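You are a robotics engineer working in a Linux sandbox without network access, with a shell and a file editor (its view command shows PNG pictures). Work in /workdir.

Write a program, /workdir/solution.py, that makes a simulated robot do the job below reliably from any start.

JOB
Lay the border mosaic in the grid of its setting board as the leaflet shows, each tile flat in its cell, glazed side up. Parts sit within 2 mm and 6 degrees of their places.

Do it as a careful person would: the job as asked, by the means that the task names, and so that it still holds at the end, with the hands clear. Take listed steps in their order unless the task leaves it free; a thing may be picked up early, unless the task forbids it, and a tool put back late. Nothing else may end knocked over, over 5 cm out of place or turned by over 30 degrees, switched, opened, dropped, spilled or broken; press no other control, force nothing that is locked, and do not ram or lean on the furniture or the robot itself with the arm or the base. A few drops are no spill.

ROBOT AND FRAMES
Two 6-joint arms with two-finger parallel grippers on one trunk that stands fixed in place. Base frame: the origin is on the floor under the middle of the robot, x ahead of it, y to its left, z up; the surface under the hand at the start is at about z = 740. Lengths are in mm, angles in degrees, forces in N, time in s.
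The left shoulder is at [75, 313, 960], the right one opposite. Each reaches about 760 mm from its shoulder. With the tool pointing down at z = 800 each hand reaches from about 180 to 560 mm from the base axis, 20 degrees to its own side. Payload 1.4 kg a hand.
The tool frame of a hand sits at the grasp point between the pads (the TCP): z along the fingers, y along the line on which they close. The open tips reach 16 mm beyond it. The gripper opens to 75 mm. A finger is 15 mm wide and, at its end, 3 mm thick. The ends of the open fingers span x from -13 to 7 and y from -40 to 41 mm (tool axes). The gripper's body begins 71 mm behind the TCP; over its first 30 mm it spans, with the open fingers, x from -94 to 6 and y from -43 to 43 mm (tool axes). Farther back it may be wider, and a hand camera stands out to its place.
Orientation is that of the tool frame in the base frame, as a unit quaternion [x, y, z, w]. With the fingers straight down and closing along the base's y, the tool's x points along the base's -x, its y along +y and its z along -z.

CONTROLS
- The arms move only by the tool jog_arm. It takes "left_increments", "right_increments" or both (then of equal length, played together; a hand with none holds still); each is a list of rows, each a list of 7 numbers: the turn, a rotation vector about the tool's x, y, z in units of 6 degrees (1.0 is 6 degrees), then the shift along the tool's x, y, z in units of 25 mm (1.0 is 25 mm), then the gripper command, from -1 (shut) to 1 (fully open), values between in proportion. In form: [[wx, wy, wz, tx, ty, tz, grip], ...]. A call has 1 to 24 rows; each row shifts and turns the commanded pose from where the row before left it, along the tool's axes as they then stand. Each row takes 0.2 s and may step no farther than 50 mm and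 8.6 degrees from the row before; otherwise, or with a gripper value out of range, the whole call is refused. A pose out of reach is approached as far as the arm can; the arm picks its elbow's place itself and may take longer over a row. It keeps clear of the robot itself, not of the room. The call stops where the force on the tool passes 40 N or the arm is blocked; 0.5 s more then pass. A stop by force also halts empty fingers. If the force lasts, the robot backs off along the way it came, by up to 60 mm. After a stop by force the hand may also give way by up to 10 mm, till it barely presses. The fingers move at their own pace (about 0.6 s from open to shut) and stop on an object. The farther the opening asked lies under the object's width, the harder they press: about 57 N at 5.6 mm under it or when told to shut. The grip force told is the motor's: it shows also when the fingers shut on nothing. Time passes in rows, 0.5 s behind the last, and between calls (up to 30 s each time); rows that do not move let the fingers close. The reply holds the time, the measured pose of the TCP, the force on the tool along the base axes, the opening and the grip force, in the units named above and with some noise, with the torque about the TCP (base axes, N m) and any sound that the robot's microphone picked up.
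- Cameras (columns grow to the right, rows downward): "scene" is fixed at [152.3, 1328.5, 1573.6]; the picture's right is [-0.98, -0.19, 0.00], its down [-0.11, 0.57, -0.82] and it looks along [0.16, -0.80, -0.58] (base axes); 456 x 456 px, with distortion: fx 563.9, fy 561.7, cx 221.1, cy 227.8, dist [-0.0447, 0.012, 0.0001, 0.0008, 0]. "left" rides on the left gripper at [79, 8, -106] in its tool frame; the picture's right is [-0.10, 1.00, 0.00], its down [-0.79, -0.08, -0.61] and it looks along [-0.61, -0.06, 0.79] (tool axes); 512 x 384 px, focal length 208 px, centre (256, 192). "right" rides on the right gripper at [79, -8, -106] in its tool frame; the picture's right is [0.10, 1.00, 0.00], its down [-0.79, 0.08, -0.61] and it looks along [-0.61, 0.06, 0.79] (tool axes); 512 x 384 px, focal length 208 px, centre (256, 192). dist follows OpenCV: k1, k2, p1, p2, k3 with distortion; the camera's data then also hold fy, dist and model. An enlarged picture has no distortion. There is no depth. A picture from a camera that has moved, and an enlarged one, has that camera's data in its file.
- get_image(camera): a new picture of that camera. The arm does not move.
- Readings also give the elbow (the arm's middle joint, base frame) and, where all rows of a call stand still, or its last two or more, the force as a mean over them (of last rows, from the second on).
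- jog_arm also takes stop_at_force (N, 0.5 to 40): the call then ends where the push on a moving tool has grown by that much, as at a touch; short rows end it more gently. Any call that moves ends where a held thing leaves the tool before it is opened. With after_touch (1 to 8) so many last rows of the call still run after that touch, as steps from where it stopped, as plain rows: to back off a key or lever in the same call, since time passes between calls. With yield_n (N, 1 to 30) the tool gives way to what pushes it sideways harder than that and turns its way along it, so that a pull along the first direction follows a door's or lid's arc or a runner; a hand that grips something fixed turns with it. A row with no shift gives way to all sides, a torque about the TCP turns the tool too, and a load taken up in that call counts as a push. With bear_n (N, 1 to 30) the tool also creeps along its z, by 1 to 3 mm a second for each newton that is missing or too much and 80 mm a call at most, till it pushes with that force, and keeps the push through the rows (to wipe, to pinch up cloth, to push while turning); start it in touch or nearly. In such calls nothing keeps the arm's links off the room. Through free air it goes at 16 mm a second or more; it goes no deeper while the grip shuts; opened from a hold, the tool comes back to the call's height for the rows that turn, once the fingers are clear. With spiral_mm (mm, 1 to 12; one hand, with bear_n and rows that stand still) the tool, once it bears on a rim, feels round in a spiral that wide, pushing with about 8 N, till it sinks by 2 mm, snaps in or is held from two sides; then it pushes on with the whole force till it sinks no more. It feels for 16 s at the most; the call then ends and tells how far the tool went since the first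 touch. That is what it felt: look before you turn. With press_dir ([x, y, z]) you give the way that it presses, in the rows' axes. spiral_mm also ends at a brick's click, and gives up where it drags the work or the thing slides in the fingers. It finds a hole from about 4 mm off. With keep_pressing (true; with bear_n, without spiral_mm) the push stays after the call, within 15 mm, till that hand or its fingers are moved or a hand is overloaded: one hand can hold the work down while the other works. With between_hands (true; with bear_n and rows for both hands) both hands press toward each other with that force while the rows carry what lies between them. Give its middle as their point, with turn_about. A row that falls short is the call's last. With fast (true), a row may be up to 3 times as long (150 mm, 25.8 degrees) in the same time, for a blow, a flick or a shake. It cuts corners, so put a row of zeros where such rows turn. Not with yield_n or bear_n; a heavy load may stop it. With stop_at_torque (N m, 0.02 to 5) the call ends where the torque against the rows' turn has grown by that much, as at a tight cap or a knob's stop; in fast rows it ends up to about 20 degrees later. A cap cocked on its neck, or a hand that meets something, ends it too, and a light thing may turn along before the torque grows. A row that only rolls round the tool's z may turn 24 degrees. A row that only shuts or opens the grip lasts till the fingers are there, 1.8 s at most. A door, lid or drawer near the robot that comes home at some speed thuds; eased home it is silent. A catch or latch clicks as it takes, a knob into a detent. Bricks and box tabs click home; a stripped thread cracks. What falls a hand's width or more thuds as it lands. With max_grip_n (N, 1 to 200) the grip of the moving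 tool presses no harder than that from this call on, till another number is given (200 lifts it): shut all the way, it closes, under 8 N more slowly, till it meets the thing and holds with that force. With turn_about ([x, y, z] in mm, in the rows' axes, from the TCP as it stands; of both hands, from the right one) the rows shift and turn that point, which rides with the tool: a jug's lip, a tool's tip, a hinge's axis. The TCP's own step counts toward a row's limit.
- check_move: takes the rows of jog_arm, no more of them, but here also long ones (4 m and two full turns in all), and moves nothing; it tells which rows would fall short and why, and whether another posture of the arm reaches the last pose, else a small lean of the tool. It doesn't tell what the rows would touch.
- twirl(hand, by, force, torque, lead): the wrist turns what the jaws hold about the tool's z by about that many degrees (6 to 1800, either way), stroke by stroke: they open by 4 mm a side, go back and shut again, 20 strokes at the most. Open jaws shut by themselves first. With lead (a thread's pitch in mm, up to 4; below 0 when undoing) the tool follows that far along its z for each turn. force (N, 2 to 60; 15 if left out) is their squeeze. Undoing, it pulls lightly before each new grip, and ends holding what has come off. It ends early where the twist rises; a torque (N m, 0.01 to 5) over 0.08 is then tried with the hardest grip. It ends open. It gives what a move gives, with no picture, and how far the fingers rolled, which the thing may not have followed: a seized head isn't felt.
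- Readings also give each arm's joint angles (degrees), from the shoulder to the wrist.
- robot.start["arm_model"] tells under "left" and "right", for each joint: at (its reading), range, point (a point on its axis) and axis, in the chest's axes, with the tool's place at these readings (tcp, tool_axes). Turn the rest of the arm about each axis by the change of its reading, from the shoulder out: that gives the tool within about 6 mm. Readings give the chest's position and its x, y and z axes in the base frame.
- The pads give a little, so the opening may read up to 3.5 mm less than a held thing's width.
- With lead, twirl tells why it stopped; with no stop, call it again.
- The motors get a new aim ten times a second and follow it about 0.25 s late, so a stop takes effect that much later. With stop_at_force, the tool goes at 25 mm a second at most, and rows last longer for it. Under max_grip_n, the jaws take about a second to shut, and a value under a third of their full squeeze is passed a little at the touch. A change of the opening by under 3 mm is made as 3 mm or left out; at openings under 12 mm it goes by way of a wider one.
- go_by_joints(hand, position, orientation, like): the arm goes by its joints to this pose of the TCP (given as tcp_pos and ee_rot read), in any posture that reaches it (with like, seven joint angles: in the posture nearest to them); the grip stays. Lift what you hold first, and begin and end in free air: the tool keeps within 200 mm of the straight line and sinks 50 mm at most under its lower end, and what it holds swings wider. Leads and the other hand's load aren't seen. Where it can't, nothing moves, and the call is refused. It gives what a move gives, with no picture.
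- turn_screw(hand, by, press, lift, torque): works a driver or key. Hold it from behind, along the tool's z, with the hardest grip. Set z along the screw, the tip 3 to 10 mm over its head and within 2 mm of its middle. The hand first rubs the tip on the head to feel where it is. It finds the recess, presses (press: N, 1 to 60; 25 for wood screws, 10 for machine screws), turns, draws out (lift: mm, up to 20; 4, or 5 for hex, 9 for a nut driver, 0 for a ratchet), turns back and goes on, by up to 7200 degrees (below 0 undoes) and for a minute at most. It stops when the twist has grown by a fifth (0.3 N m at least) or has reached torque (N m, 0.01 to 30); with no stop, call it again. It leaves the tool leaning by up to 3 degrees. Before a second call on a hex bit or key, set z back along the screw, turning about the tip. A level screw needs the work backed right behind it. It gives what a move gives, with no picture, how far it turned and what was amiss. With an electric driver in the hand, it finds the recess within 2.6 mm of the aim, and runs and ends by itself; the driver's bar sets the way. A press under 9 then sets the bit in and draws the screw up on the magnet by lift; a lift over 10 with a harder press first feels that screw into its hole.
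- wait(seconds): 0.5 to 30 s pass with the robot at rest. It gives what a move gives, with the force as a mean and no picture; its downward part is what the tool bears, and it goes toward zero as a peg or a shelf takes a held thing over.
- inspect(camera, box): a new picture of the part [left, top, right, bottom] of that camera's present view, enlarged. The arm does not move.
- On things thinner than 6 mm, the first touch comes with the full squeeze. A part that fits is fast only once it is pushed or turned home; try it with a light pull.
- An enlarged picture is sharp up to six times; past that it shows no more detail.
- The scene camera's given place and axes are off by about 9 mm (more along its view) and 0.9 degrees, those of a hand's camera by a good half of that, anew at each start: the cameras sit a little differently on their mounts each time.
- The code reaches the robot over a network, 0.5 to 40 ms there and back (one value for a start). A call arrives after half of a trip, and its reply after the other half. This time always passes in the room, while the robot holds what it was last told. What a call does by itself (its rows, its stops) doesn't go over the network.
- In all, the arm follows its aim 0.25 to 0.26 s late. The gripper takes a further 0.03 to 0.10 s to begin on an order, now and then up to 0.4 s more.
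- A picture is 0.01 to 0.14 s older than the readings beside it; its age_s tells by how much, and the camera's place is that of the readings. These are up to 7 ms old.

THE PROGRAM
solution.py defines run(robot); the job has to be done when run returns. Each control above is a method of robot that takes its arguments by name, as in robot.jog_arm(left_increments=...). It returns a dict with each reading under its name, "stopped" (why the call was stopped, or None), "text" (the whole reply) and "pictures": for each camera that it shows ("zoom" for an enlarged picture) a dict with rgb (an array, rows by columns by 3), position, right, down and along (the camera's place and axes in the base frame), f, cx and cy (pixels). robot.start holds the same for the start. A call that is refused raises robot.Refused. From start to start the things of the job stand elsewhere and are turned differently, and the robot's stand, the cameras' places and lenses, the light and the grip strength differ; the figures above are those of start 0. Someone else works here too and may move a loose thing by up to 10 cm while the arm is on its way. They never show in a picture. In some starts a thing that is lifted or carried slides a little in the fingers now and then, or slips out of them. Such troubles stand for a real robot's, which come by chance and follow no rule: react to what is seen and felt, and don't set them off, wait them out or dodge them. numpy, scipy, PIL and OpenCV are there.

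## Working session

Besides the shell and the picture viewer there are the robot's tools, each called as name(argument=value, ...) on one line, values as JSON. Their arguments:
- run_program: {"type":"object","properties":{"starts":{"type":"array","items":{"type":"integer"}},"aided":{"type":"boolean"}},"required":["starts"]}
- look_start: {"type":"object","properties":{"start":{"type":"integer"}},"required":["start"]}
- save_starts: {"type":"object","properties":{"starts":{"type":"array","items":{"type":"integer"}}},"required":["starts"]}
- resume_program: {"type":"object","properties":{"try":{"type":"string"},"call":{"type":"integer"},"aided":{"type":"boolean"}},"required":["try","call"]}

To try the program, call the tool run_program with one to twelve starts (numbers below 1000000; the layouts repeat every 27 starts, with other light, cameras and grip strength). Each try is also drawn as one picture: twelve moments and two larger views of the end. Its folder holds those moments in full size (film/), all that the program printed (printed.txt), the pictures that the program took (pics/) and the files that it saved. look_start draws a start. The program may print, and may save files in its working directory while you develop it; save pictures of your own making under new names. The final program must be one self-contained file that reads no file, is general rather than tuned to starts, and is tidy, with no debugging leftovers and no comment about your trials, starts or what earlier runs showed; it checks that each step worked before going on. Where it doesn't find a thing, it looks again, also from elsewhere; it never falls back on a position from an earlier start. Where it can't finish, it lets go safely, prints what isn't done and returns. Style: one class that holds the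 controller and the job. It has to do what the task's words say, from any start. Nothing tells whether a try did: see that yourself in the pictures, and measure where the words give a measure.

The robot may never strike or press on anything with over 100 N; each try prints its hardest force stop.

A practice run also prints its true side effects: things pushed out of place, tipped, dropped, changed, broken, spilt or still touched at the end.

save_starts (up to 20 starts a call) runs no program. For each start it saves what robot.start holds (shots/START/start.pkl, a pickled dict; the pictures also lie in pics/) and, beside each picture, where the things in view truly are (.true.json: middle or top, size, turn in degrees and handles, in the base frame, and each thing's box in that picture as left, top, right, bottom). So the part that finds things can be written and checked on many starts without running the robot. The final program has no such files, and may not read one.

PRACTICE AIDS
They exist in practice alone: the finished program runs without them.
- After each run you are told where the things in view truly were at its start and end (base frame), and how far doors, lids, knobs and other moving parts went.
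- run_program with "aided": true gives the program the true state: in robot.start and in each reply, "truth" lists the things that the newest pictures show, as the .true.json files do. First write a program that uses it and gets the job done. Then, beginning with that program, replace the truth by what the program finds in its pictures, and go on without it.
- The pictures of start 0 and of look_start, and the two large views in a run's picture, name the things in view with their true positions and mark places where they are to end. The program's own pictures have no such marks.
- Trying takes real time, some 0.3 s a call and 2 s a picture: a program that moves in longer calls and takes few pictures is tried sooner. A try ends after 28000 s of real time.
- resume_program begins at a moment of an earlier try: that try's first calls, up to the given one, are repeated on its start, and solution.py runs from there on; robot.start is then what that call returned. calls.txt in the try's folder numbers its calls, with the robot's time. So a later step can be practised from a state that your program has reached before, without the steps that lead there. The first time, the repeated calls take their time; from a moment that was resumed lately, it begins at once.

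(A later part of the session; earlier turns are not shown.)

```bash
cd /workdir && ls runs | tail -8 && grep -v "line up\|ribs \|rub to\|load\|check_move\|touch\|hypo\|match\|locate\|-- adv\|gripped\|home\|RELEASE\|AGAIN" runs/027_start29/log.txt | cut -c1-160 | tail -220 | head -130
```

```text
024_start12
024_start4
025_start11
025_start12
026_start39
026_start5
027_start28
027_start29
  65   59.7 calibrated [ 2.01  0.9   0.86  3.04  1.16  4.17 -1.5  -0.32 -6.21  0.49 -0.26 -0.63 -0.08 -1.09] [ 0.69  0.6   0.68 -0.22  2.6   0.32 -2.18 -0.44  6
  96   99.6 survey [2, 4, 4, 2, 4, 4]
 103  102.7 TILE lozenge [433.79 587.41 741.71  77.61] (3.5, 0, 36)
 136  130.3 LAID lozenge [ 0.1   0.57 -0.73 -0.12 -0.1  -0.13] [-0.69 -0.79 -0.77 -0.66] 0.57
 148  135.6 TILE lozenge [229.77  50.44 741.71 145.52] (3.5, -10, 36)
 186  166.6 LAID lozenge [ 0.04 -0.18 -0.72 -0.01  0.06  0.58] [-0.75 -0.73 -0.7  -0.72] 0.58
 192  173.7 TILE white corner [226.63 299.55 741.71 -77.02] (3.5, 0, 30)
 236  208.0 LAID white corner [ 0.09  0.56 -0.78  0.04 -0.04  0.11] [-0.76 -0.8  -0.78 -0.76] 0.61
 240  216.2 TILE white corner [356.16 641.55 741.71 -22.83] (3.5, 0, 30)
 279  250.4 LAID white corner [-0.66 -0.09 -0.58 -0.03  0.27 -0.02] [-0.59 -0.48 -0.63 -0.65] 0.59
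 282  255.1 TROUBLE Trouble the white corner isn't where it was
 286  261.9 TILE white corner [451.12 -23.32 741.71  72.25] (3.5, 0, 30)
 340  303.7 LAID white corner [ 2.02  0.43  2.02  0.05 -6.98  0.21] [ 2.09 -0.58  3.5   3.52] 0.56
 341  306.0    SEAT [-1.4  -0.21  0.  ] [2.04 0.42 0.  ]
 356  324.4 LAID white corner [-1.07 -0.63 -0.68 -0.12  0.39 -0.18] [-0.72 -0.51 -0.74 -0.8 ] 0.66
 360  332.1 TILE white corner [586.21  68.31 741.71 102.35] None
 427  332.1 FERRY left 30 6.50 30.50 [457.53 184.86 739.45   0.     0.    72.35]
 444  363.1 TILE white corner [459.64 182.67 741.71  72.25] (3.5, 0, 30)
 474  390.6 LAID white corner [ 0.12 -0.16 -0.9  -0.03  0.13  0.08] [-0.91 -0.84 -0.92 -0.93] 0.64
 481  396.9 TILE yellow corner [237.5  459.52 741.71 -83.04] (3.5, 10, 30)
 519  427.7 LAID yellow corner [-0.18  0.16 -0.72 -0.12  0.41  0.64] [-0.69 -0.77 -0.83 -0.59] 0.59
 523  433.2 TILE yellow corner [ 354.2   470.99  741.71 -179.37] (3.5, 10, 30)
 559  463.3 LAID yellow corner [ 2.06 -0.34  2.29  0.17 -3.24  0.39] [2.27 2.93 3.02 1.12] 0.46
 560  466.3    SEAT [ 0.61 -2.96  0.  ] [ 2.09 -0.33  0.  ]
 574  484.0 LAID yellow corner [-0.89  0.35 -0.9   0.1   0.1   0.04] [-0.93 -0.95 -0.9  -0.84] 0.64
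 579  491.8 TILE yellow corner [239.1  -94.23 741.71 -34.87] (6.5, -10, 30)
 616  521.9 LAID yellow corner [-0.45  0.06 -0.57 -0.08  0.37  0.25] [-0.55 -0.62 -0.67 -0.45] 0.63
 619  528.9 TILE yellow corner [ 642.4   571.72  741.71 -143.25] None
 619  528.9 FERRY left 40 6.50 30.50 [ 436.56  427.27  739.45   -0.     -0.   -173.25]
 624  536.8 TROUBLE Trouble the yellow corner doesn't lie as it should
 628  543.9 SEARCH yellow corner [627.4  567.22 741.71] yellow corner [ 642.4   571.72  741.71 -143.25] 0.96
 632  549.0 FOUND yellow corner [644.23 571.29 741.11] -146.10 1.35 1.40
 632  549.0    truth ('corner tile', [670.0, 552.0, 745.0], -148.0, 0, [740.0, 751.0])
 632  549.0 TILE yellow corner [ 643.85  571.41  741.71 -146.1 ] None
 632  549.0 FERRY left 40 3.50 30.50 [ 457.29  435.66  739.45   -0.     -0.   -176.1 ]
 651  577.5 TILE yellow corner [ 465.17  438.1   741.71 -179.37] None
 651  577.5    sag 10
 651  577.5 DRAG left 0.00 [-38.64  10.35   0.  ]
 666  599.7 TILE yellow corner [ 420.19  450.37  741.71 -179.37] (3.5, 10, 30)
 698  627.5 LAID yellow corner [ 2.55  0.74  2.78  0.88 -5.38 -0.71] [2.54 3.64 4.12 0.98] 0.54
 699  630.5    SEAT [-1.88  1.51  0.  ] [2.59 0.78 0.  ]
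 714  650.0 LAID yellow corner [-0.75  0.03 -0.91  0.1   0.05 -0.02] [-0.94 -0.95 -0.9  -0.87] 0.64
 720  658.0 TILE wide bar [270.52 566.73 741.71 122.89] (3.5, 0, 64)
 755  687.6 LAID wide bar [ 0.05 -0.1  -0.88 -0.29  0.03  0.02] [-0.71 -0.72 -1.04 -1.03] 0.56
 759  694.9 TILE wide bar [ 265.15 -214.47  741.71  131.67] (6.5, -20, 24)
 806  736.9 LAID wide bar [ 0.04 -0.19 -0.75  0.18  0.06 -0.11] [-0.84 -0.87 -0.66 -0.64] 0.56
 809  743.2 TILE narrow bar [190.49 567.94 741.71  22.74] (3.5, 0, 64)
 849  775.8 LAID narrow bar [ 0.43  0.44 -0.71 -0.08 -0.38 -0.1 ] [-0.72 -0.61 -0.7  -0.81] 0.52
 852  782.2 TILE narrow bar [308.24 -15.58 741.71  86.4 ] (3.5, 0, 64)
 887  812.7 LAID narrow bar [-2.67  0.53  1.07 -0.14 12.2   0.36] [ 2.82 -0.56 -0.68  2.7 ] 0.48
 888  815.7    SEAT [1.27 5.47 0.  ] [ 2.77 -0.55  0.  ]
 902  833.4 LAID narrow bar [-0.34 -0.19 -1.2  -0.19  4.54  0.08] [-0.46 -1.73 -1.94 -0.67] 0.53
 906  842.3 TILE narrow bar [458.74  49.8  741.71   4.55] (3.5, 0, 16)
 949  876.4 LAID narrow bar [ 0.96 -0.07 -0.05  0.19 -0.56  0.  ] [-0.24 -0.08  0.13 -0.03] 0.54
 952  881.4 TILE narrow bar [ 397.14 -150.58  741.71   50.02] (6.5, 20, 16)
1013  928.3 LAID narrow bar [ 0.61 -2.12  1.04 -3.88  0.59  0.58] [ 3.29  3.12 -1.21 -1.03] 0.48
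1013  928.3 DOUBT narrow bar [131.1    0.05]
1014  931.4    SEAT [-0.63 -0.69  0.  ] [ 0.62 -2.13  0.  ]
1029  950.5 LAID narrow bar [ 0.15  0.36 -0.74  0.15  0.5  -0.8 ] [-0.75 -0.89 -0.72 -0.58] 0.55
1041  965.9 TILE pencil [466.25 333.38 741.71  95.29] (6.5, 0, 12)
1087 1006.1 LAID pencil [-0.16  0.18 -1.16  0.6  -0.21  0.1 ] [-1.47 -0.96 -0.84 -1.35] 0.64
1087 1006.1 DOUBT narrow bar [-28.16   0.35]
1087 1006.1 DOUBT narrow bar [-9.77 -0.15]
1106 1035.7 TILE pencil [457.87 479.55 741.71 147.27] (6.5, 0, 12)
1120 1049.0   ! jog_arm stopped in row 9 (left hand): the held thing left the tool; the commanded pose is now the measured one ow a turn about the tool's z of: 
1120 1049.0 TROUBLE Trouble a pencil slipped out of the fingers
1124 1052.2 SEARCH pencil [440.39 398.71 741.71] pencil on its side [451.48 466.29 741.71  -5.3 ] 0.89
1127 1056.4 FOUND pencil on its side [451.22 465.49 739.97] 174.98 5.37 1.46
1127 1056.4    truth ('wide bar tile', [358.0, 327.0, 767.0], -90.0, 0, [762.0, 773.0])
1127 1056.4 TILE pencil on its side [449.83 465.1  743.59 174.84] None
1127 1056.4    sag 10
1127 1056.4 DRAG left 0.00 [-38.64  10.35   0.  ]
1141 1087.5 SEARCH pencil [409.76 472.7  741.71] pencil on its side [406.76 477.2  741.71  -5.3 ] 0.91
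1144 1091.8 FOUND pencil on its side [406.81 477.19 739.55] 174.68 6.63 1.45
1144 1091.8    truth ('wide bar tile', [358.0, 327.0, 767.0], -90.0, 0, [762.0, 773.0])
1144 1091.8 TILE pencil on its side [405.25 476.58 743.8  174.45] None
1144 1091.8    sag 10
1144 1091.8 DRAG left 0.00 [-38.64  10.35   0.  ]
1158 1124.2 SEARCH pencil [366.16 483.43 741.71] pencil on its side [363.19 487.72 741.71  -5.3 ] 0.91
1161 1128.6 FOUND pencil on its side [362.03 488.07 739.58] 174.26 8.37 1.45
1161 1128.6    truth ('wide bar tile', [358.0, 327.0, 767.0], -90.0, 0, [762.0, 773.0])
1161 1128.6 TILE pencil on its side [360.39 487.25 744.11 173.9 ] None
1164 1128.6    sag 10
1164 1128.6 DRAG left 0.00 [-38.64  10.35   0.  ]
1178 1160.3 SEARCH pencil [325.76 494.38 741.71] pencil on its side [321.26 498.88 741.71  -5.3 ] 0.90
1181 1163.5 FOUND pencil on its side [319.48 500.28 736.25] 174.02 7.61 1.40
1181 1163.5    truth ('wide bar tile', [358.0, 327.0, 767.0], -90.0, 0, [762.0, 773.0])
1181 1163.5 TILE pencil on its side [317.39 498.84 742.76 173.65] None
1189 1163.5    sag 10
1189 1163.5 DRAG left 0.00 [-38.64  10.35   0.  ]
1203 1195.1 SEARCH pencil [279.42 506.22 741.71] pencil on its side [277.92 510.72 741.71  -5.3 ] 0.90
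1206 1198.6 FOUND pencil on its side [277.69 511.53 734.69] 174.03 7.96 1.31
1206 1198.6    truth ('wide bar tile', [358.0, 327.0, 767.0], -90.0, 0, [762.0, 773.0])
1206 1198.6 TILE pencil on its side [275.13 509.47 743.02 173.61] None
1225 1198.6    sag 10
1225 1198.6 DRAG left 0.00 [-38.64  10.35   0.  ]
1240 1230.3 SEARCH pencil [237.14 517.89 741.71] pencil [238.64 520.89 741.71 173.26] 0.89
1244 1234.0 FOUND pencil on its side [238.25 520.18 737.28] 173.51 1.69 1.38
1244 1234.0    truth ('wide bar tile', [358.0, 327.0, 767.0], -90.0, 0, [762.0, 773.0])
1244 1234.0 TILE pencil on its side [237.07 518.92 741.71 173.51] None
1276 1234.0    sag 10
1276 1234.0 DRAG left 0.00 [40.  0.  0.]
1290 1266.4 SEARCH pencil [274.7  515.56 741.71] pencil [277.7  523.06 741.71 173.26] 0.89
1293 1270.2 FOUND pencil on its side [277.77 523.43 741.03] 174.05 13.21 1.47
1293 1270.2    truth ('wide bar tile', [358.0, 327.0, 767.0], -90.0, 0, [762.0, 773.0])
1293 1270.2 TILE pencil on its side [276.99 522.81 743.48 172.92] None
1312 1270.2    sag 10
1312 1270.2 DRAG left 0.00 [-38.64  10.35   0.  ]
1327 1302.8 SEARCH pencil [238.01 533.11 741.71] pencil on its side [236.51 534.61 741.71  -7.46] 0.90
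1331 1305.9 FOUND pencil on its side [235.77 533.81 736.36] 173.03 1.35 1.45
1331 1305.9    truth ('wide bar tile', [358.0, 327.0, 767.0], -90.0, 0, [762.0, 773.0])
1331 1305.9 TILE pencil on its side [234.35 532.17 741.71 173.03] None
1365 1305.9    sag 10
1365 1305.9 DRAG left 0.00 [40.  0.  0.]
1379 1338.3 SEARCH pencil [275.95 531.83 741.71] pencil on its side [277.45 536.33 741.71  -7.46] 0.90
1382 1341.6 FOUND pencil on its side [275.98 535.65 735.42] 172.98 1.01 1.39
1382 1341.6    truth ('wide bar tile', [358.0, 327.0, 767.0], -90.0, 0, [762.0, 773.0])
1382 1341.6 TILE pencil on its side [274.14 533.93 741.71 172.98] None
1402 1341.6    sag 10
1402 1341.6 DRAG left 0.00 [40.  0.  0.]
1416 1373.1 SEARCH pencil [315.05 534.11 741.71] pencil on its side [316.55 538.61 741.71  -7.46] 0.91
1419 1376.3 FOUND pencil on its side [316.06 539.74 735.49] 172.84 8.36 1.36
1419 1376.3    truth ('wide bar tile', [358.0, 327.0, 767.0], -90.0, 0, [762.0, 773.0])
1419 1376.3 TILE pencil on its side [313.72 538.02 742.73 172.39] None
1429 1376.3    sag 10
1429 1376.3 DRAG left 0.00 [-38.64  10.35   0.  ]
1443 1407.3 SEARCH pencil [275.92 545.51 741.71] pencil on its side [275.92 548.51 741.71  -7.46] 0.91
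1446 1410.6 FOUND pencil on its side [274.82 549.02 741.59] 172.72 14.81 1.51
1446 1410.6    truth ('wide bar tile', [358.0, 327.0, 767.0], -90.0, 0, [762.0, 773.0])
1446 1410.6 TILE pencil on its side [274.15 548.41 743.87 171.29] None
```

```bash
cd /workdir && wc -l src/* && sed -n 1,420p src/d_ctrl.py
```

```text
   222 src/a_geom.py
   456 src/b_vision.py
   220 src/c_arm.py
  1139 src/d_ctrl.py
  2037 total

# ------------------------------------------------------------------------------------ the job

TABLE_Z = 740.0
MAP_SIZE, MAP_STEP = 300, 5.0
GRIP_FORCE, RUB_FORCE, LANDING_FORCE = 30, 4, 15
ROUNDS_FOR_A_STEP = 50

# How far a tile at a cell may be from a guess at its pose.
TIGHT, LOOSE, WIDE_OPEN = [0.4, 0.4, 0.6, 0.6, 0.6, 0.8], [1.2, 1.2, 1.5, 3, 3, 2], [2.5, 2.5, 2, 4, 4, 4]


class Trouble(Exception):
    """A step didn't work out."""


class MosaicSetter:
    """Drives both arms, keeps track of the board and the tiles, and lays the mosaic."""

    def __init__(self, robot):
        self.robot = robot
        self.arms = [make_arm(robot.start, side) for side in ("left", "right")]
        self.layer = self.board = None
        self.hands, self.board_views = [], []
        self.cells = make_cells()
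        self.tiles, self.lost, self.failed_picks = [], [], []
        self.bare = np.zeros((MAP_SIZE, MAP_SIZE), bool)
        self.relief = np.zeros((MAP_SIZE, MAP_SIZE))
        self.map, self.surveys, self.checked = None, 0, {}

    # -------------------------------------------------------------------------------- moving

    def take_readings(self, arm, reply):
        arm.read, arm.width = read_pose(reply, arm.side), reply[arm.side + "_width"]
        arm.push = reply[arm.side + "_contact_force"][2]
        if arm.load and arm.width < arm.load.grasp.width - 6:
            kind, arm.load = arm.load.kind, None
            self.lost.append((kind.upright, tip_of(true_tool(arm))))
            raise Trouble(f"a {kind.name} slipped out of the fingers")

    def rest(self, arm):
        """Waits till the arm has stopped swaying."""
        for _ in range(6):
            if not arm.swaying:
                return
            before = arm.read
            self.take_readings(arm, self.robot.wait(seconds=0.5))
            arm.swaying = norm(to_vector(inv(before) @ arm.read) * [1, 1, 1, 3, 3, 3]) > 0.7

    def jog(self, arm, steps, **options):
        """Plays steps that are given in the tool's frame, and tells whether the arm could follow them."""
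        for first in range(0, len(steps), 24):
            reply = self.robot.jog_arm(**rows_for(arm, steps[first:first + 24]), **options)
            arm.swaying = True
            self.take_readings(arm, reply)
            if reply["stopped"]:
                self.take_readings(arm, self.robot.wait(seconds=1.5))
                raise Trouble(f"the {arm.side} hand was stopped: {reply['stopped']}")
            if "short by" in reply["text"]:
                return False
        return True

    def move(self, arm, *goals, stride=45, **options):
        return self.jog(arm, steps_through(arm, goals, stride, 8.4), **options)

    def settle(self, arm, goal):
        """Nudges the tool on until the fingertips are where they should be, or have landed on something."""
        for attempt in range(7):
            error = to_vector(inv(true_tool(arm)) @ goal)
            miss = norm(tip_of(goal) - tip_of(true_tool(arm)))
            if miss < 0.8 and norm(error[3:]) < 0.7 or miss < 2 and attempt > 3 or arm.push > LANDING_FORCE:
                return
            self.move(arm, true_tool(arm) @ from_vector(0.75 * error))

    def set_opening(self, arm, opening, **options):
        arm.opening = opening
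        self.jog(arm, [np.eye(4)], **options)

    def raised(self, arm, tool):
        """The pose straight above this one at which the open hand and its load clear board and tiles."""
        swing = (180 - slope(tool)) / 2 if arm.load else 0
        return shift(z=max(self.carry_z + swing - apply(tool, OPEN_HAND)[:, 2].min(), 0)) @ tool

    def route(self, arm, goal):
        """Poses that lead the tool to a goal over board and tiles, and turn it only where there is room."""
        def in_the_clear(tool):
            offset = tool[:2, 3] - arm.base[:2]
            x, y = arm.base[:2] + unit(offset) * np.clip(norm(offset), 280, 430)
            return pose(tool[:3, :3], [max(x, 290) if abs(y) < 540 else x, y, tool[2, 3]])

        start = true_tool(arm)
        first, last = self.raised(arm, start), self.raised(arm, goal)
        way, step = [start, first, in_the_clear(first), in_the_clear(last), last, goal], to_vector(inv(first) @ last)
        if norm(step[:3]) < 80 and norm(step[3:]) < 30:
            del way[2:4]
        return [b for a, b in zip(way, way[1:]) if b is goal or abs(b - a).max() > 0.01]

    def travel(self, arm, goal, tolerance=8):
        for _ in range(2):
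            followed = self.move(arm, *self.route(arm, goal), stride=30 if arm.load else 45)
            if followed or norm(to_vector(inv(true_tool(arm)) @ goal)) < tolerance:
                return
        raise Trouble(f"the {arm.side} arm fell short of its goal")

    def park(self, arm):
        self.travel(arm, self.station(arm, 40, 290, 930))

    def turn_to(self, arm):
        """Gets the other arm out of this arm's way."""
        for other in self.arms:
            if other is not arm and norm(other.read[:3, 3] - self.station(other, 40, 290, 930)[:3, 3]) > 60:
                self.park(other)

    def go_to(self, arm, goal, tolerance=8):
        """Takes the open hand to a pose from which it is to look, and tells whether it got there."""
        try:
            self.turn_to(arm)
            arm.opening = FULL_OPENING
            self.travel(arm, goal, tolerance)
        except Trouble as trouble:
            print(f"Looking from elsewhere, as {trouble}.")
            return False
        return True

    @property
    def table_z(self):
        return TABLE_Z if self.board is None else self.board[2, 3] - BOARD_THICKNESS

    @property
    def carry_z(self):
        return self.table_z + BOARD_THICKNESS + 32

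    def station(self, arm, bearing, radius, z, lean=0):
        """A pose that faces away from the arm's foot; bearings count towards the arm's own side."""
        bearing *= np.sign(arm.base[1])
        return hand_pose([*apply(turn("z", bearing), [radius, 0, 0])[:2] + arm.base[:2], z], bearing, lean)

    # -------------------------------------------------------------------------------- looking

    def snap(self, arm, points=None):
        """A picture from the hand's camera, enlarged round some points in the room if these are given."""
        self.rest(arm)
        if points is None:
            picture = self.robot.get_image(camera=arm.side)["pictures"][arm.side]
        else:
            lens = self.robot.start["pictures"][arm.side]
            size = np.array(lens["rgb"].shape[1::-1])
            whole = Record(f=lens["f"], centre=np.array([lens["cx"], lens["cy"]]))
            pixels = np.clip(project(whole, apply(inv(true_tool(arm) @ true_mount(arm)), points)), 0, size)
            half = size / 2 * np.clip((np.ptp(pixels, axis=0) / size).max(), 1 / 6, 0.9)
            middle = np.clip((pixels.min(0) + pixels.max(0)) / 2, half, size - half)
            box = np.r_[middle - half, middle + half].round().tolist()
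            picture = self.robot.inspect(camera=arm.side, box=box)["pictures"]["zoom"]
        view = Record(arm=arm, rgb=picture["rgb"].astype(np.float32), f=picture["f"], width=arm.width,
                      centre=np.array([picture["cx"], picture["cy"]]), read=camera_pose(picture) @ inv(arm.mount))
        view.eye = true_tool(arm, view.read) @ true_mount(arm)
        view.blocked = gripper_mask(view, 2 if points is None else 0.5) | silhouette(view, TRUNK_POINTS)
        return view

    def close_up(self, arm, kind, tile, margin):
        """An enlarged picture of a tile with a margin, without what reaches far behind the fingers."""
        self.rest(arm)
        points = apply(inv(true_tool(arm)) @ tile, prism(inset(kind.outline, -margin), 0, kind.height))
        return self.snap(arm, apply(true_tool(arm), np.maximum(points, [-25 - margin, -np.inf, -np.inf])))

    def calibrate(self):
        """Fits the board's pose and the errors of joints and cameras to all views of the board."""
        def misses(x):
            self.board = shift(*x[:3]) @ turn("z", x[3])
            left, right = x[4:].reshape(2, -1)
            parts = [[(x[2] - TABLE_Z - BOARD_THICKNESS) / 4], (left - right)[12:] / 0.3]
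            for arm, errors in zip(self.arms, (left, right)):
                arm.errors = errors
                parts.append((errors - USUAL_ERRORS) / ERROR_SIZES)
                for point, ray in arm.finger_marks:
                    local = apply(inv(true_mount(arm)), point)
                    parts.append((local[:2] - ray * local[2]) / 0.1)
            for view, seen in self.board_views:
                tool = self.board @ inv(seen) @ inv(true_mount(view.arm))
                parts.append(to_vector(inv(true_tool(view.arm, view.read)) @ tool) / [1, 1, 0.6, 0.2, 0.2, 0.2])
            return np.concatenate(parts)

        guess = np.r_[self.board[:3, 3], heading(self.board[:, 0]), self.arms[0].errors, self.arms[1].errors]
        misses(least_squares(misses, guess, max_nfev=8).x)

    def learn_from(self, view, reach):
        """Calibrates with a whole picture if it shows enough of the grid, and tells whether it does."""
        fit = search_ribs(view, inv(view.eye) @ self.board, reach)
        if not fit or fit.matched < 200 or fit.share < 0.6:
            return False
        self.board_views.append((view, fit.pose))
        self.calibrate()
        view.eye = true_tool(view.arm, view.read) @ true_mount(view.arm)
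        return True

    def find_board(self):
        """Looks round with each hand until one of them has seen the whole grid."""
        for bearings, arm in product([(-15, 35), (-55, 85)], self.arms):
            for bearing in bearings:
                if self.go_to(arm, self.station(arm, bearing, 300, 940, 5)) and self.close_in_on_board(self.snap(arm)):
                    return
        raise Trouble("the setting board wasn't found")

    def close_in_on_board(self, view):
        z = TABLE_Z + BOARD_THICKNESS
        for lean in (0, 0, -15, -30, -40, 15):
            points = backproject(view, view.eye, grid_pixels(view), z)[:, :2]
            if len(points) < 150:
                return False
            middle, size, angle = cv2.minAreaRect(points.astype(np.float32))
            arm = min(self.arms, key=lambda arm: norm(arm.base[:2] - middle))
            bearing, distance = heading(middle - arm.base[:2]), norm(middle - arm.base[:2])
            yaw = bearing + (angle + 90 * (size[0] > size[1]) - bearing + 90) % 180 - 90
            goal = hand_pose([*middle, z], yaw, lean + max(distance - 350, 0) / 4) @ shift(15, 0, -165)
            if joint_room(arm, goal) < 0 or not self.clear_of_trunk(arm, goal) or not self.go_to(arm, goal):
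                continue
            view = self.snap(arm)
            fit = find_grid(view, view.eye, z)
            if fit:
                self.layer = arm
                self.board = level(view.eye @ fit.pose, z)
                self.board_views.append((view, fit.pose))
                self.calibrate()
                return True
        return False

    def measure_fingers(self, arm, earlier):
        """Finds the open fingertips in the hand's camera; two pictures have to agree on them."""
        view = self.snap(arm, apply(true_tool(arm), [[0, -52, 10], [0, 52, 10]]))
        points = [np.array([5.3, side * (arm.width / 2 + 1.6), 14.7]) for side in (-1, 1)]
        pixels = [finger_apex(view, project(view, apply(inv(arm.mount), point)), 0.1 * view.f) for point in points]
        if all(pixel is not None for pixel in pixels):
            rays = (np.array(pixels) - view.centre) / view.f
            for other in earlier:
                if abs(rays - other).max() < 0.002:
                    arm.finger_marks = list(zip(points, (rays + other) / 2))
            earlier.append(rays)

    def learn_arm(self, arm, count):
        """Looks at the board in several postures, to learn how far the arm's readings are off."""
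        self.turn_to(arm)
        offset = self.board[:2, 3] - arm.base[:2]
        fingers, taken = [], 0
        for yaw, lean, aside, height in [(0, 15, 0, 110), (35, 5, 0, 90), (80, 0, -40, 60), (60, 25, 40, 80),
                                         (0, 0, 60, 50), (-40, 25, -50, 80), (-80, 0, 30, 60), (0, 0, -60, 50),
                                         (-20, 30, 0, 120), (20, 30, 0, 70)]:
            if taken >= count and arm.finger_marks:
                break
            for back in range(0, 400, 20):
                tip = self.board[:3, 3] + apply(turn("z", heading(offset)), [-back, aside, height + back / 5])
                facing = heading(offset) + yaw * max(1 - back / 400, 0)
                goal = hand_pose(tip + apply(turn("z", facing), [35 - lean, 0, 0]), facing, lean)
                if joint_room(arm, goal) > 8 and norm(tip_of(goal)[:2] - arm.base[:2]) < 480:
                    break
            if not self.can_look_from(arm, goal) or not self.go_to(arm, goal):
                continue
            if not arm.finger_marks:
                self.measure_fingers(arm, fingers)
            view = self.snap(arm)
            taken += self.learn_from(view, 10 if taken > 1 else 30)
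        if taken > 1 and arm.finger_marks:
            arm.table_colour = table_colour(view.rgb, gripper_mask(view, 0))
            self.hands.append(arm)

    # -------------------------------------------------------------------------------- the table

    def map_cells(self, points):
        return tuple(np.clip(apply(inv(self.map), points)[:, 1::-1] / MAP_STEP + 0.5, 0, MAP_SIZE - 1).astype(int).T)

    def board_pixels(self, view, margin, bottom=-BOARD_THICKNESS, top=0):
        outline = round_about(inset(rectangle(*BOARD), -margin), 12)
        return silhouette(view, apply(self.board, prism(outline, bottom, top)))

    def known_tiles(self, but=None):
        """The kinds and poses in the room of all laid and loose tiles but one."""
        laid = [(cell.kind, self.board @ cell.tile) for cell in self.cells if cell.tile is not None and cell is not but]
        return laid + [(tile.kind, tile.pose) for tile in self.tiles if tile is not but]

    def surfaces(self, view):
        board = self.board_pixels(view, 0, 0)
        faces = {"board": board.copy()}
        for kind, place in self.known_tiles():
            faces["board"] &= ~cover(view, kind, place, 2)
        for cell in self.cells:
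            if cell.tile is not None and cell.kind.colour in GAUGES:
                top = at_height(inset(cell.kind.outline, 3), cell.kind.height)
                face = silhouette(view, apply(self.board @ cell.tile, top))
                faces[cell.kind.colour] = faces.get(cell.kind.colour, False) | face
        return classify(view, board, faces)

    def forget(self, tile):
        self.tiles = [other for other in self.tiles if other is not tile]

    def lose(self, tile):
        """Notes that a tile has to be searched for round the place where it was."""
        self.forget(tile)
        self.lost.append((tile.kind.upright, tile.pose[:3, 3]))

    def observe(self, view):
        """Updates the loose tiles and the map of the table from a whole picture.

        A tile's range is the distance from which it was seen; a stray, measured from close by, has none.
        """
        def rivals(tile, new):
            return overlap(tile, new) > 100 or tile.kind is new.kind and norm(tile.pose[:2, 3] - new.pose[:2, 3]) < 25

        def outdated(tile):
            if share_in_view(view, tile) < 1 or norm(tile.pose[:3, 3] - view.eye[:3, 3]) > min(1.1 * tile.range, 400):
                return False
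            body = cover(view, tile.kind, tile.pose, 0)
            return masks["table"][body].mean() > 0.5 or any(rivals(tile, new) for new in found)

        masks = self.surfaces(view)
        found = find_tiles(view, masks, self.board_pixels(view, 4), self.table_z)
        self.tiles = [tile for tile in self.tiles if not outdated(tile)]
        earlier, known = self.tiles[:], masks["table"].copy()
        for new in found:
            known |= cover(view, new.kind, new.pose, 6)
            others = [tile for tile in earlier if rivals(tile, new)]
            if all(tile.range > 1.05 * new.range for tile in others):
                for tile in others:
                    self.forget(tile)
                self.tiles.append(new)
        self.bare |= from_above(view, known, self.map, self.bare.shape, MAP_STEP) > 0.9
        self.raise_relief()
        note("observe", view=view, found=[(t.kind.name, t.pose, t.score, t.colour) for t in found])  # debug

    def raise_relief(self):
        """Whatever hides the table behind the board is taken for a steep slope, as the leaflet is."""
        bare = cv2.morphologyEx(self.bare.astype(np.uint8), cv2.MORPH_CLOSE, np.ones((13, 13)))
        first = MAP_SIZE // 2 + int((BOARD[1] / 2 + 15) / MAP_STEP)
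        columns = np.arange(first, MAP_SIZE)
        last_bare = np.maximum.accumulate(np.where(bare[:, first:], columns, 0), axis=1)
        self.relief[:, first:] = np.where(last_bare > 0, (columns - last_bare) * MAP_STEP * 1.8, 0)
        self.relief = cv2.dilate(self.relief, np.ones((7, 3)))

    def survey(self, enough):
        """Looks over the table with both hands until enough() holds; each survey looks from other places."""
        offset = (0, -20, 10, -10)[self.surveys % 4]
        near, far = (300 + 2 * offset, 940, 0), (430, 930, 22)
        self.surveys += 1
        for arm in sorted(self.hands, key=lambda arm: norm(arm.read[:2, 3] - self.board[:2, 3])):
            for bearing, ring in [(-45, near), (-45, far), (-5, far), (-5, near), (35, near), (35, far),
                                  (75, far), (75, near), (115, near), (115, far)]:
                goal = self.station(arm, bearing + offset, *ring)
                if enough():
                    return
                near_board = norm(apply(goal, [0, 0, 220])[:2] - self.board[:2, 3]) < 680
                if near_board and self.clear_of_trunk(arm, goal) and self.go_to(arm, goal):
                    view = self.snap(arm)
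                    if self.surveys == 1:
                        self.learn_from(view, 14)
                    self.observe(view)

    def floor(self, points, margin, but=None):
        """The height of what lies under points or within margin of that."""
        floor = self.table_z + self.relief[self.map_cells(points)]
        things = [(rectangle(*BOARD), self.board, 0), (rectangle(*GRID), self.board, RIB_HEIGHT)]
        for outline, frame, height in things + [(kind.outline, at, kind.height) for kind, at in self.known_tiles(but)]:
            if norm(frame[:2, 3] - points[0, :2]) < 150 + abs(outline).max():
                over = outside(outline, frame, points) < margin
                floor[over] = np.maximum(floor[over], frame[2, 3] + height)
        return floor

    def clearance(self, points, margin, but=None):
        """The least height of points over the floor; it is far below zero where they are in the trunk."""
        return -100 if in_trunk(points).any() else (points[:, 2] - self.floor(points, margin, but)).min()

    def look_from(self, arm, point, yaw, distance):
        """Takes the open hand to a distance from a point, facing about this way; tells whether it could.

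        A hand that has to lean far is rolled, since glaze loses its colour in a grazing view.
        """
        leans, facings = (0, 10, -15, 20, -30, 30, -40, 40, 50), (yaw, heading(point - arm.base))
        for lean, facing, roll in product(leans, facings, (90, -90)):
            goal = hand_pose(point, facing, lean) @ turn("z", roll * (lean > 20)) @ shift(-12, 0, -distance)
            sight = np.linspace(point + [0, 0, 30], apply(goal, arm.mount[:3, 3]), 12)
            if self.clearance(sight, 0) > -20 and self.can_look_from(arm, goal):
                return self.go_to(arm, goal, 50)
        return False

    # -------------------------------------------------------------------------------- strays

    def match_near(self, view, masks, kind, near, reach, but=None):
        """The flat pose near a point in which a tile best explains what the known things don't."""
        on_board = self.board_pixels(view, 3)
        expected = masks["table"] | on_board & (masks["board"] | masks["rib"])
        for other, place in self.known_tiles(but):
            expected |= cover(view, other, place, 2) & masks[other.colour]
        expected |= on_board & ~self.board_pixels(view, -3, 0, PENCIL.height) & masks["black"]
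        evidence = np.where(masks[kind.colour], ~expected, np.where(expected, -1, 0.5)) * (view.blocked == 0)
        return match_tile(view, evidence, masks[kind.colour] & ~expected, kind, near, reach)

    def resting(self, kind, place):
        """The pose in which a tile comes to rest on what lies under this place."""
        points = np.concatenate([round_about(kind.outline, 24) * share for share in (0.85, 0.5, 0.2)])
        floor = self.floor(apply(place, at_height(points, 0)), 0)
        z, *slopes = linprog([1, 0, 0], -np.c_[np.ones(len(points)), points], -floor, bounds=(None, None)).x
        pitch, roll = np.degrees(np.arctan(slopes))
        return level(place, z) @ turn("y", -pitch) @ turn("x", roll)

    def match_stray(self, view, masks, kind, near, reach):
        """Like match_near, for a tile that may lie on other things, and so nearer to the camera."""
        for limit in (reach, 8, 8):
            match = self.match_near(view, masks, kind, near, limit)
            ray = apply(match.pose, [0, 0, kind.height]) - view.eye[:3, 3]
            near = match.pose[:3, 3] + ray * (self.resting(kind, match.pose)[2, 3] - near[2]) / ray[2]
        match.score -= self.relief[self.map_cells(near[None])][0] > 30
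        return match

    def identify(self, view, kind, near):
        """Which way up a tile lies near a point, and its exact pose."""
        masks, fits = self.surfaces(view), []
        for shape in kind.shapes:
            match = self.match_stray(view, masks, shape, near, 18)
            flips = (0,) if shape.stripe is None else (0, 180)
            for flip, prior in product(flips, (match.pose, self.resting(shape, match.pose))):
                prior = prior @ turn("z", flip)
                spread = errors_in_view(view, prior, 1.5, 3, 3)
                fit = fit_tile([view], shape, prior, spread, 25, self.known_tiles())
```

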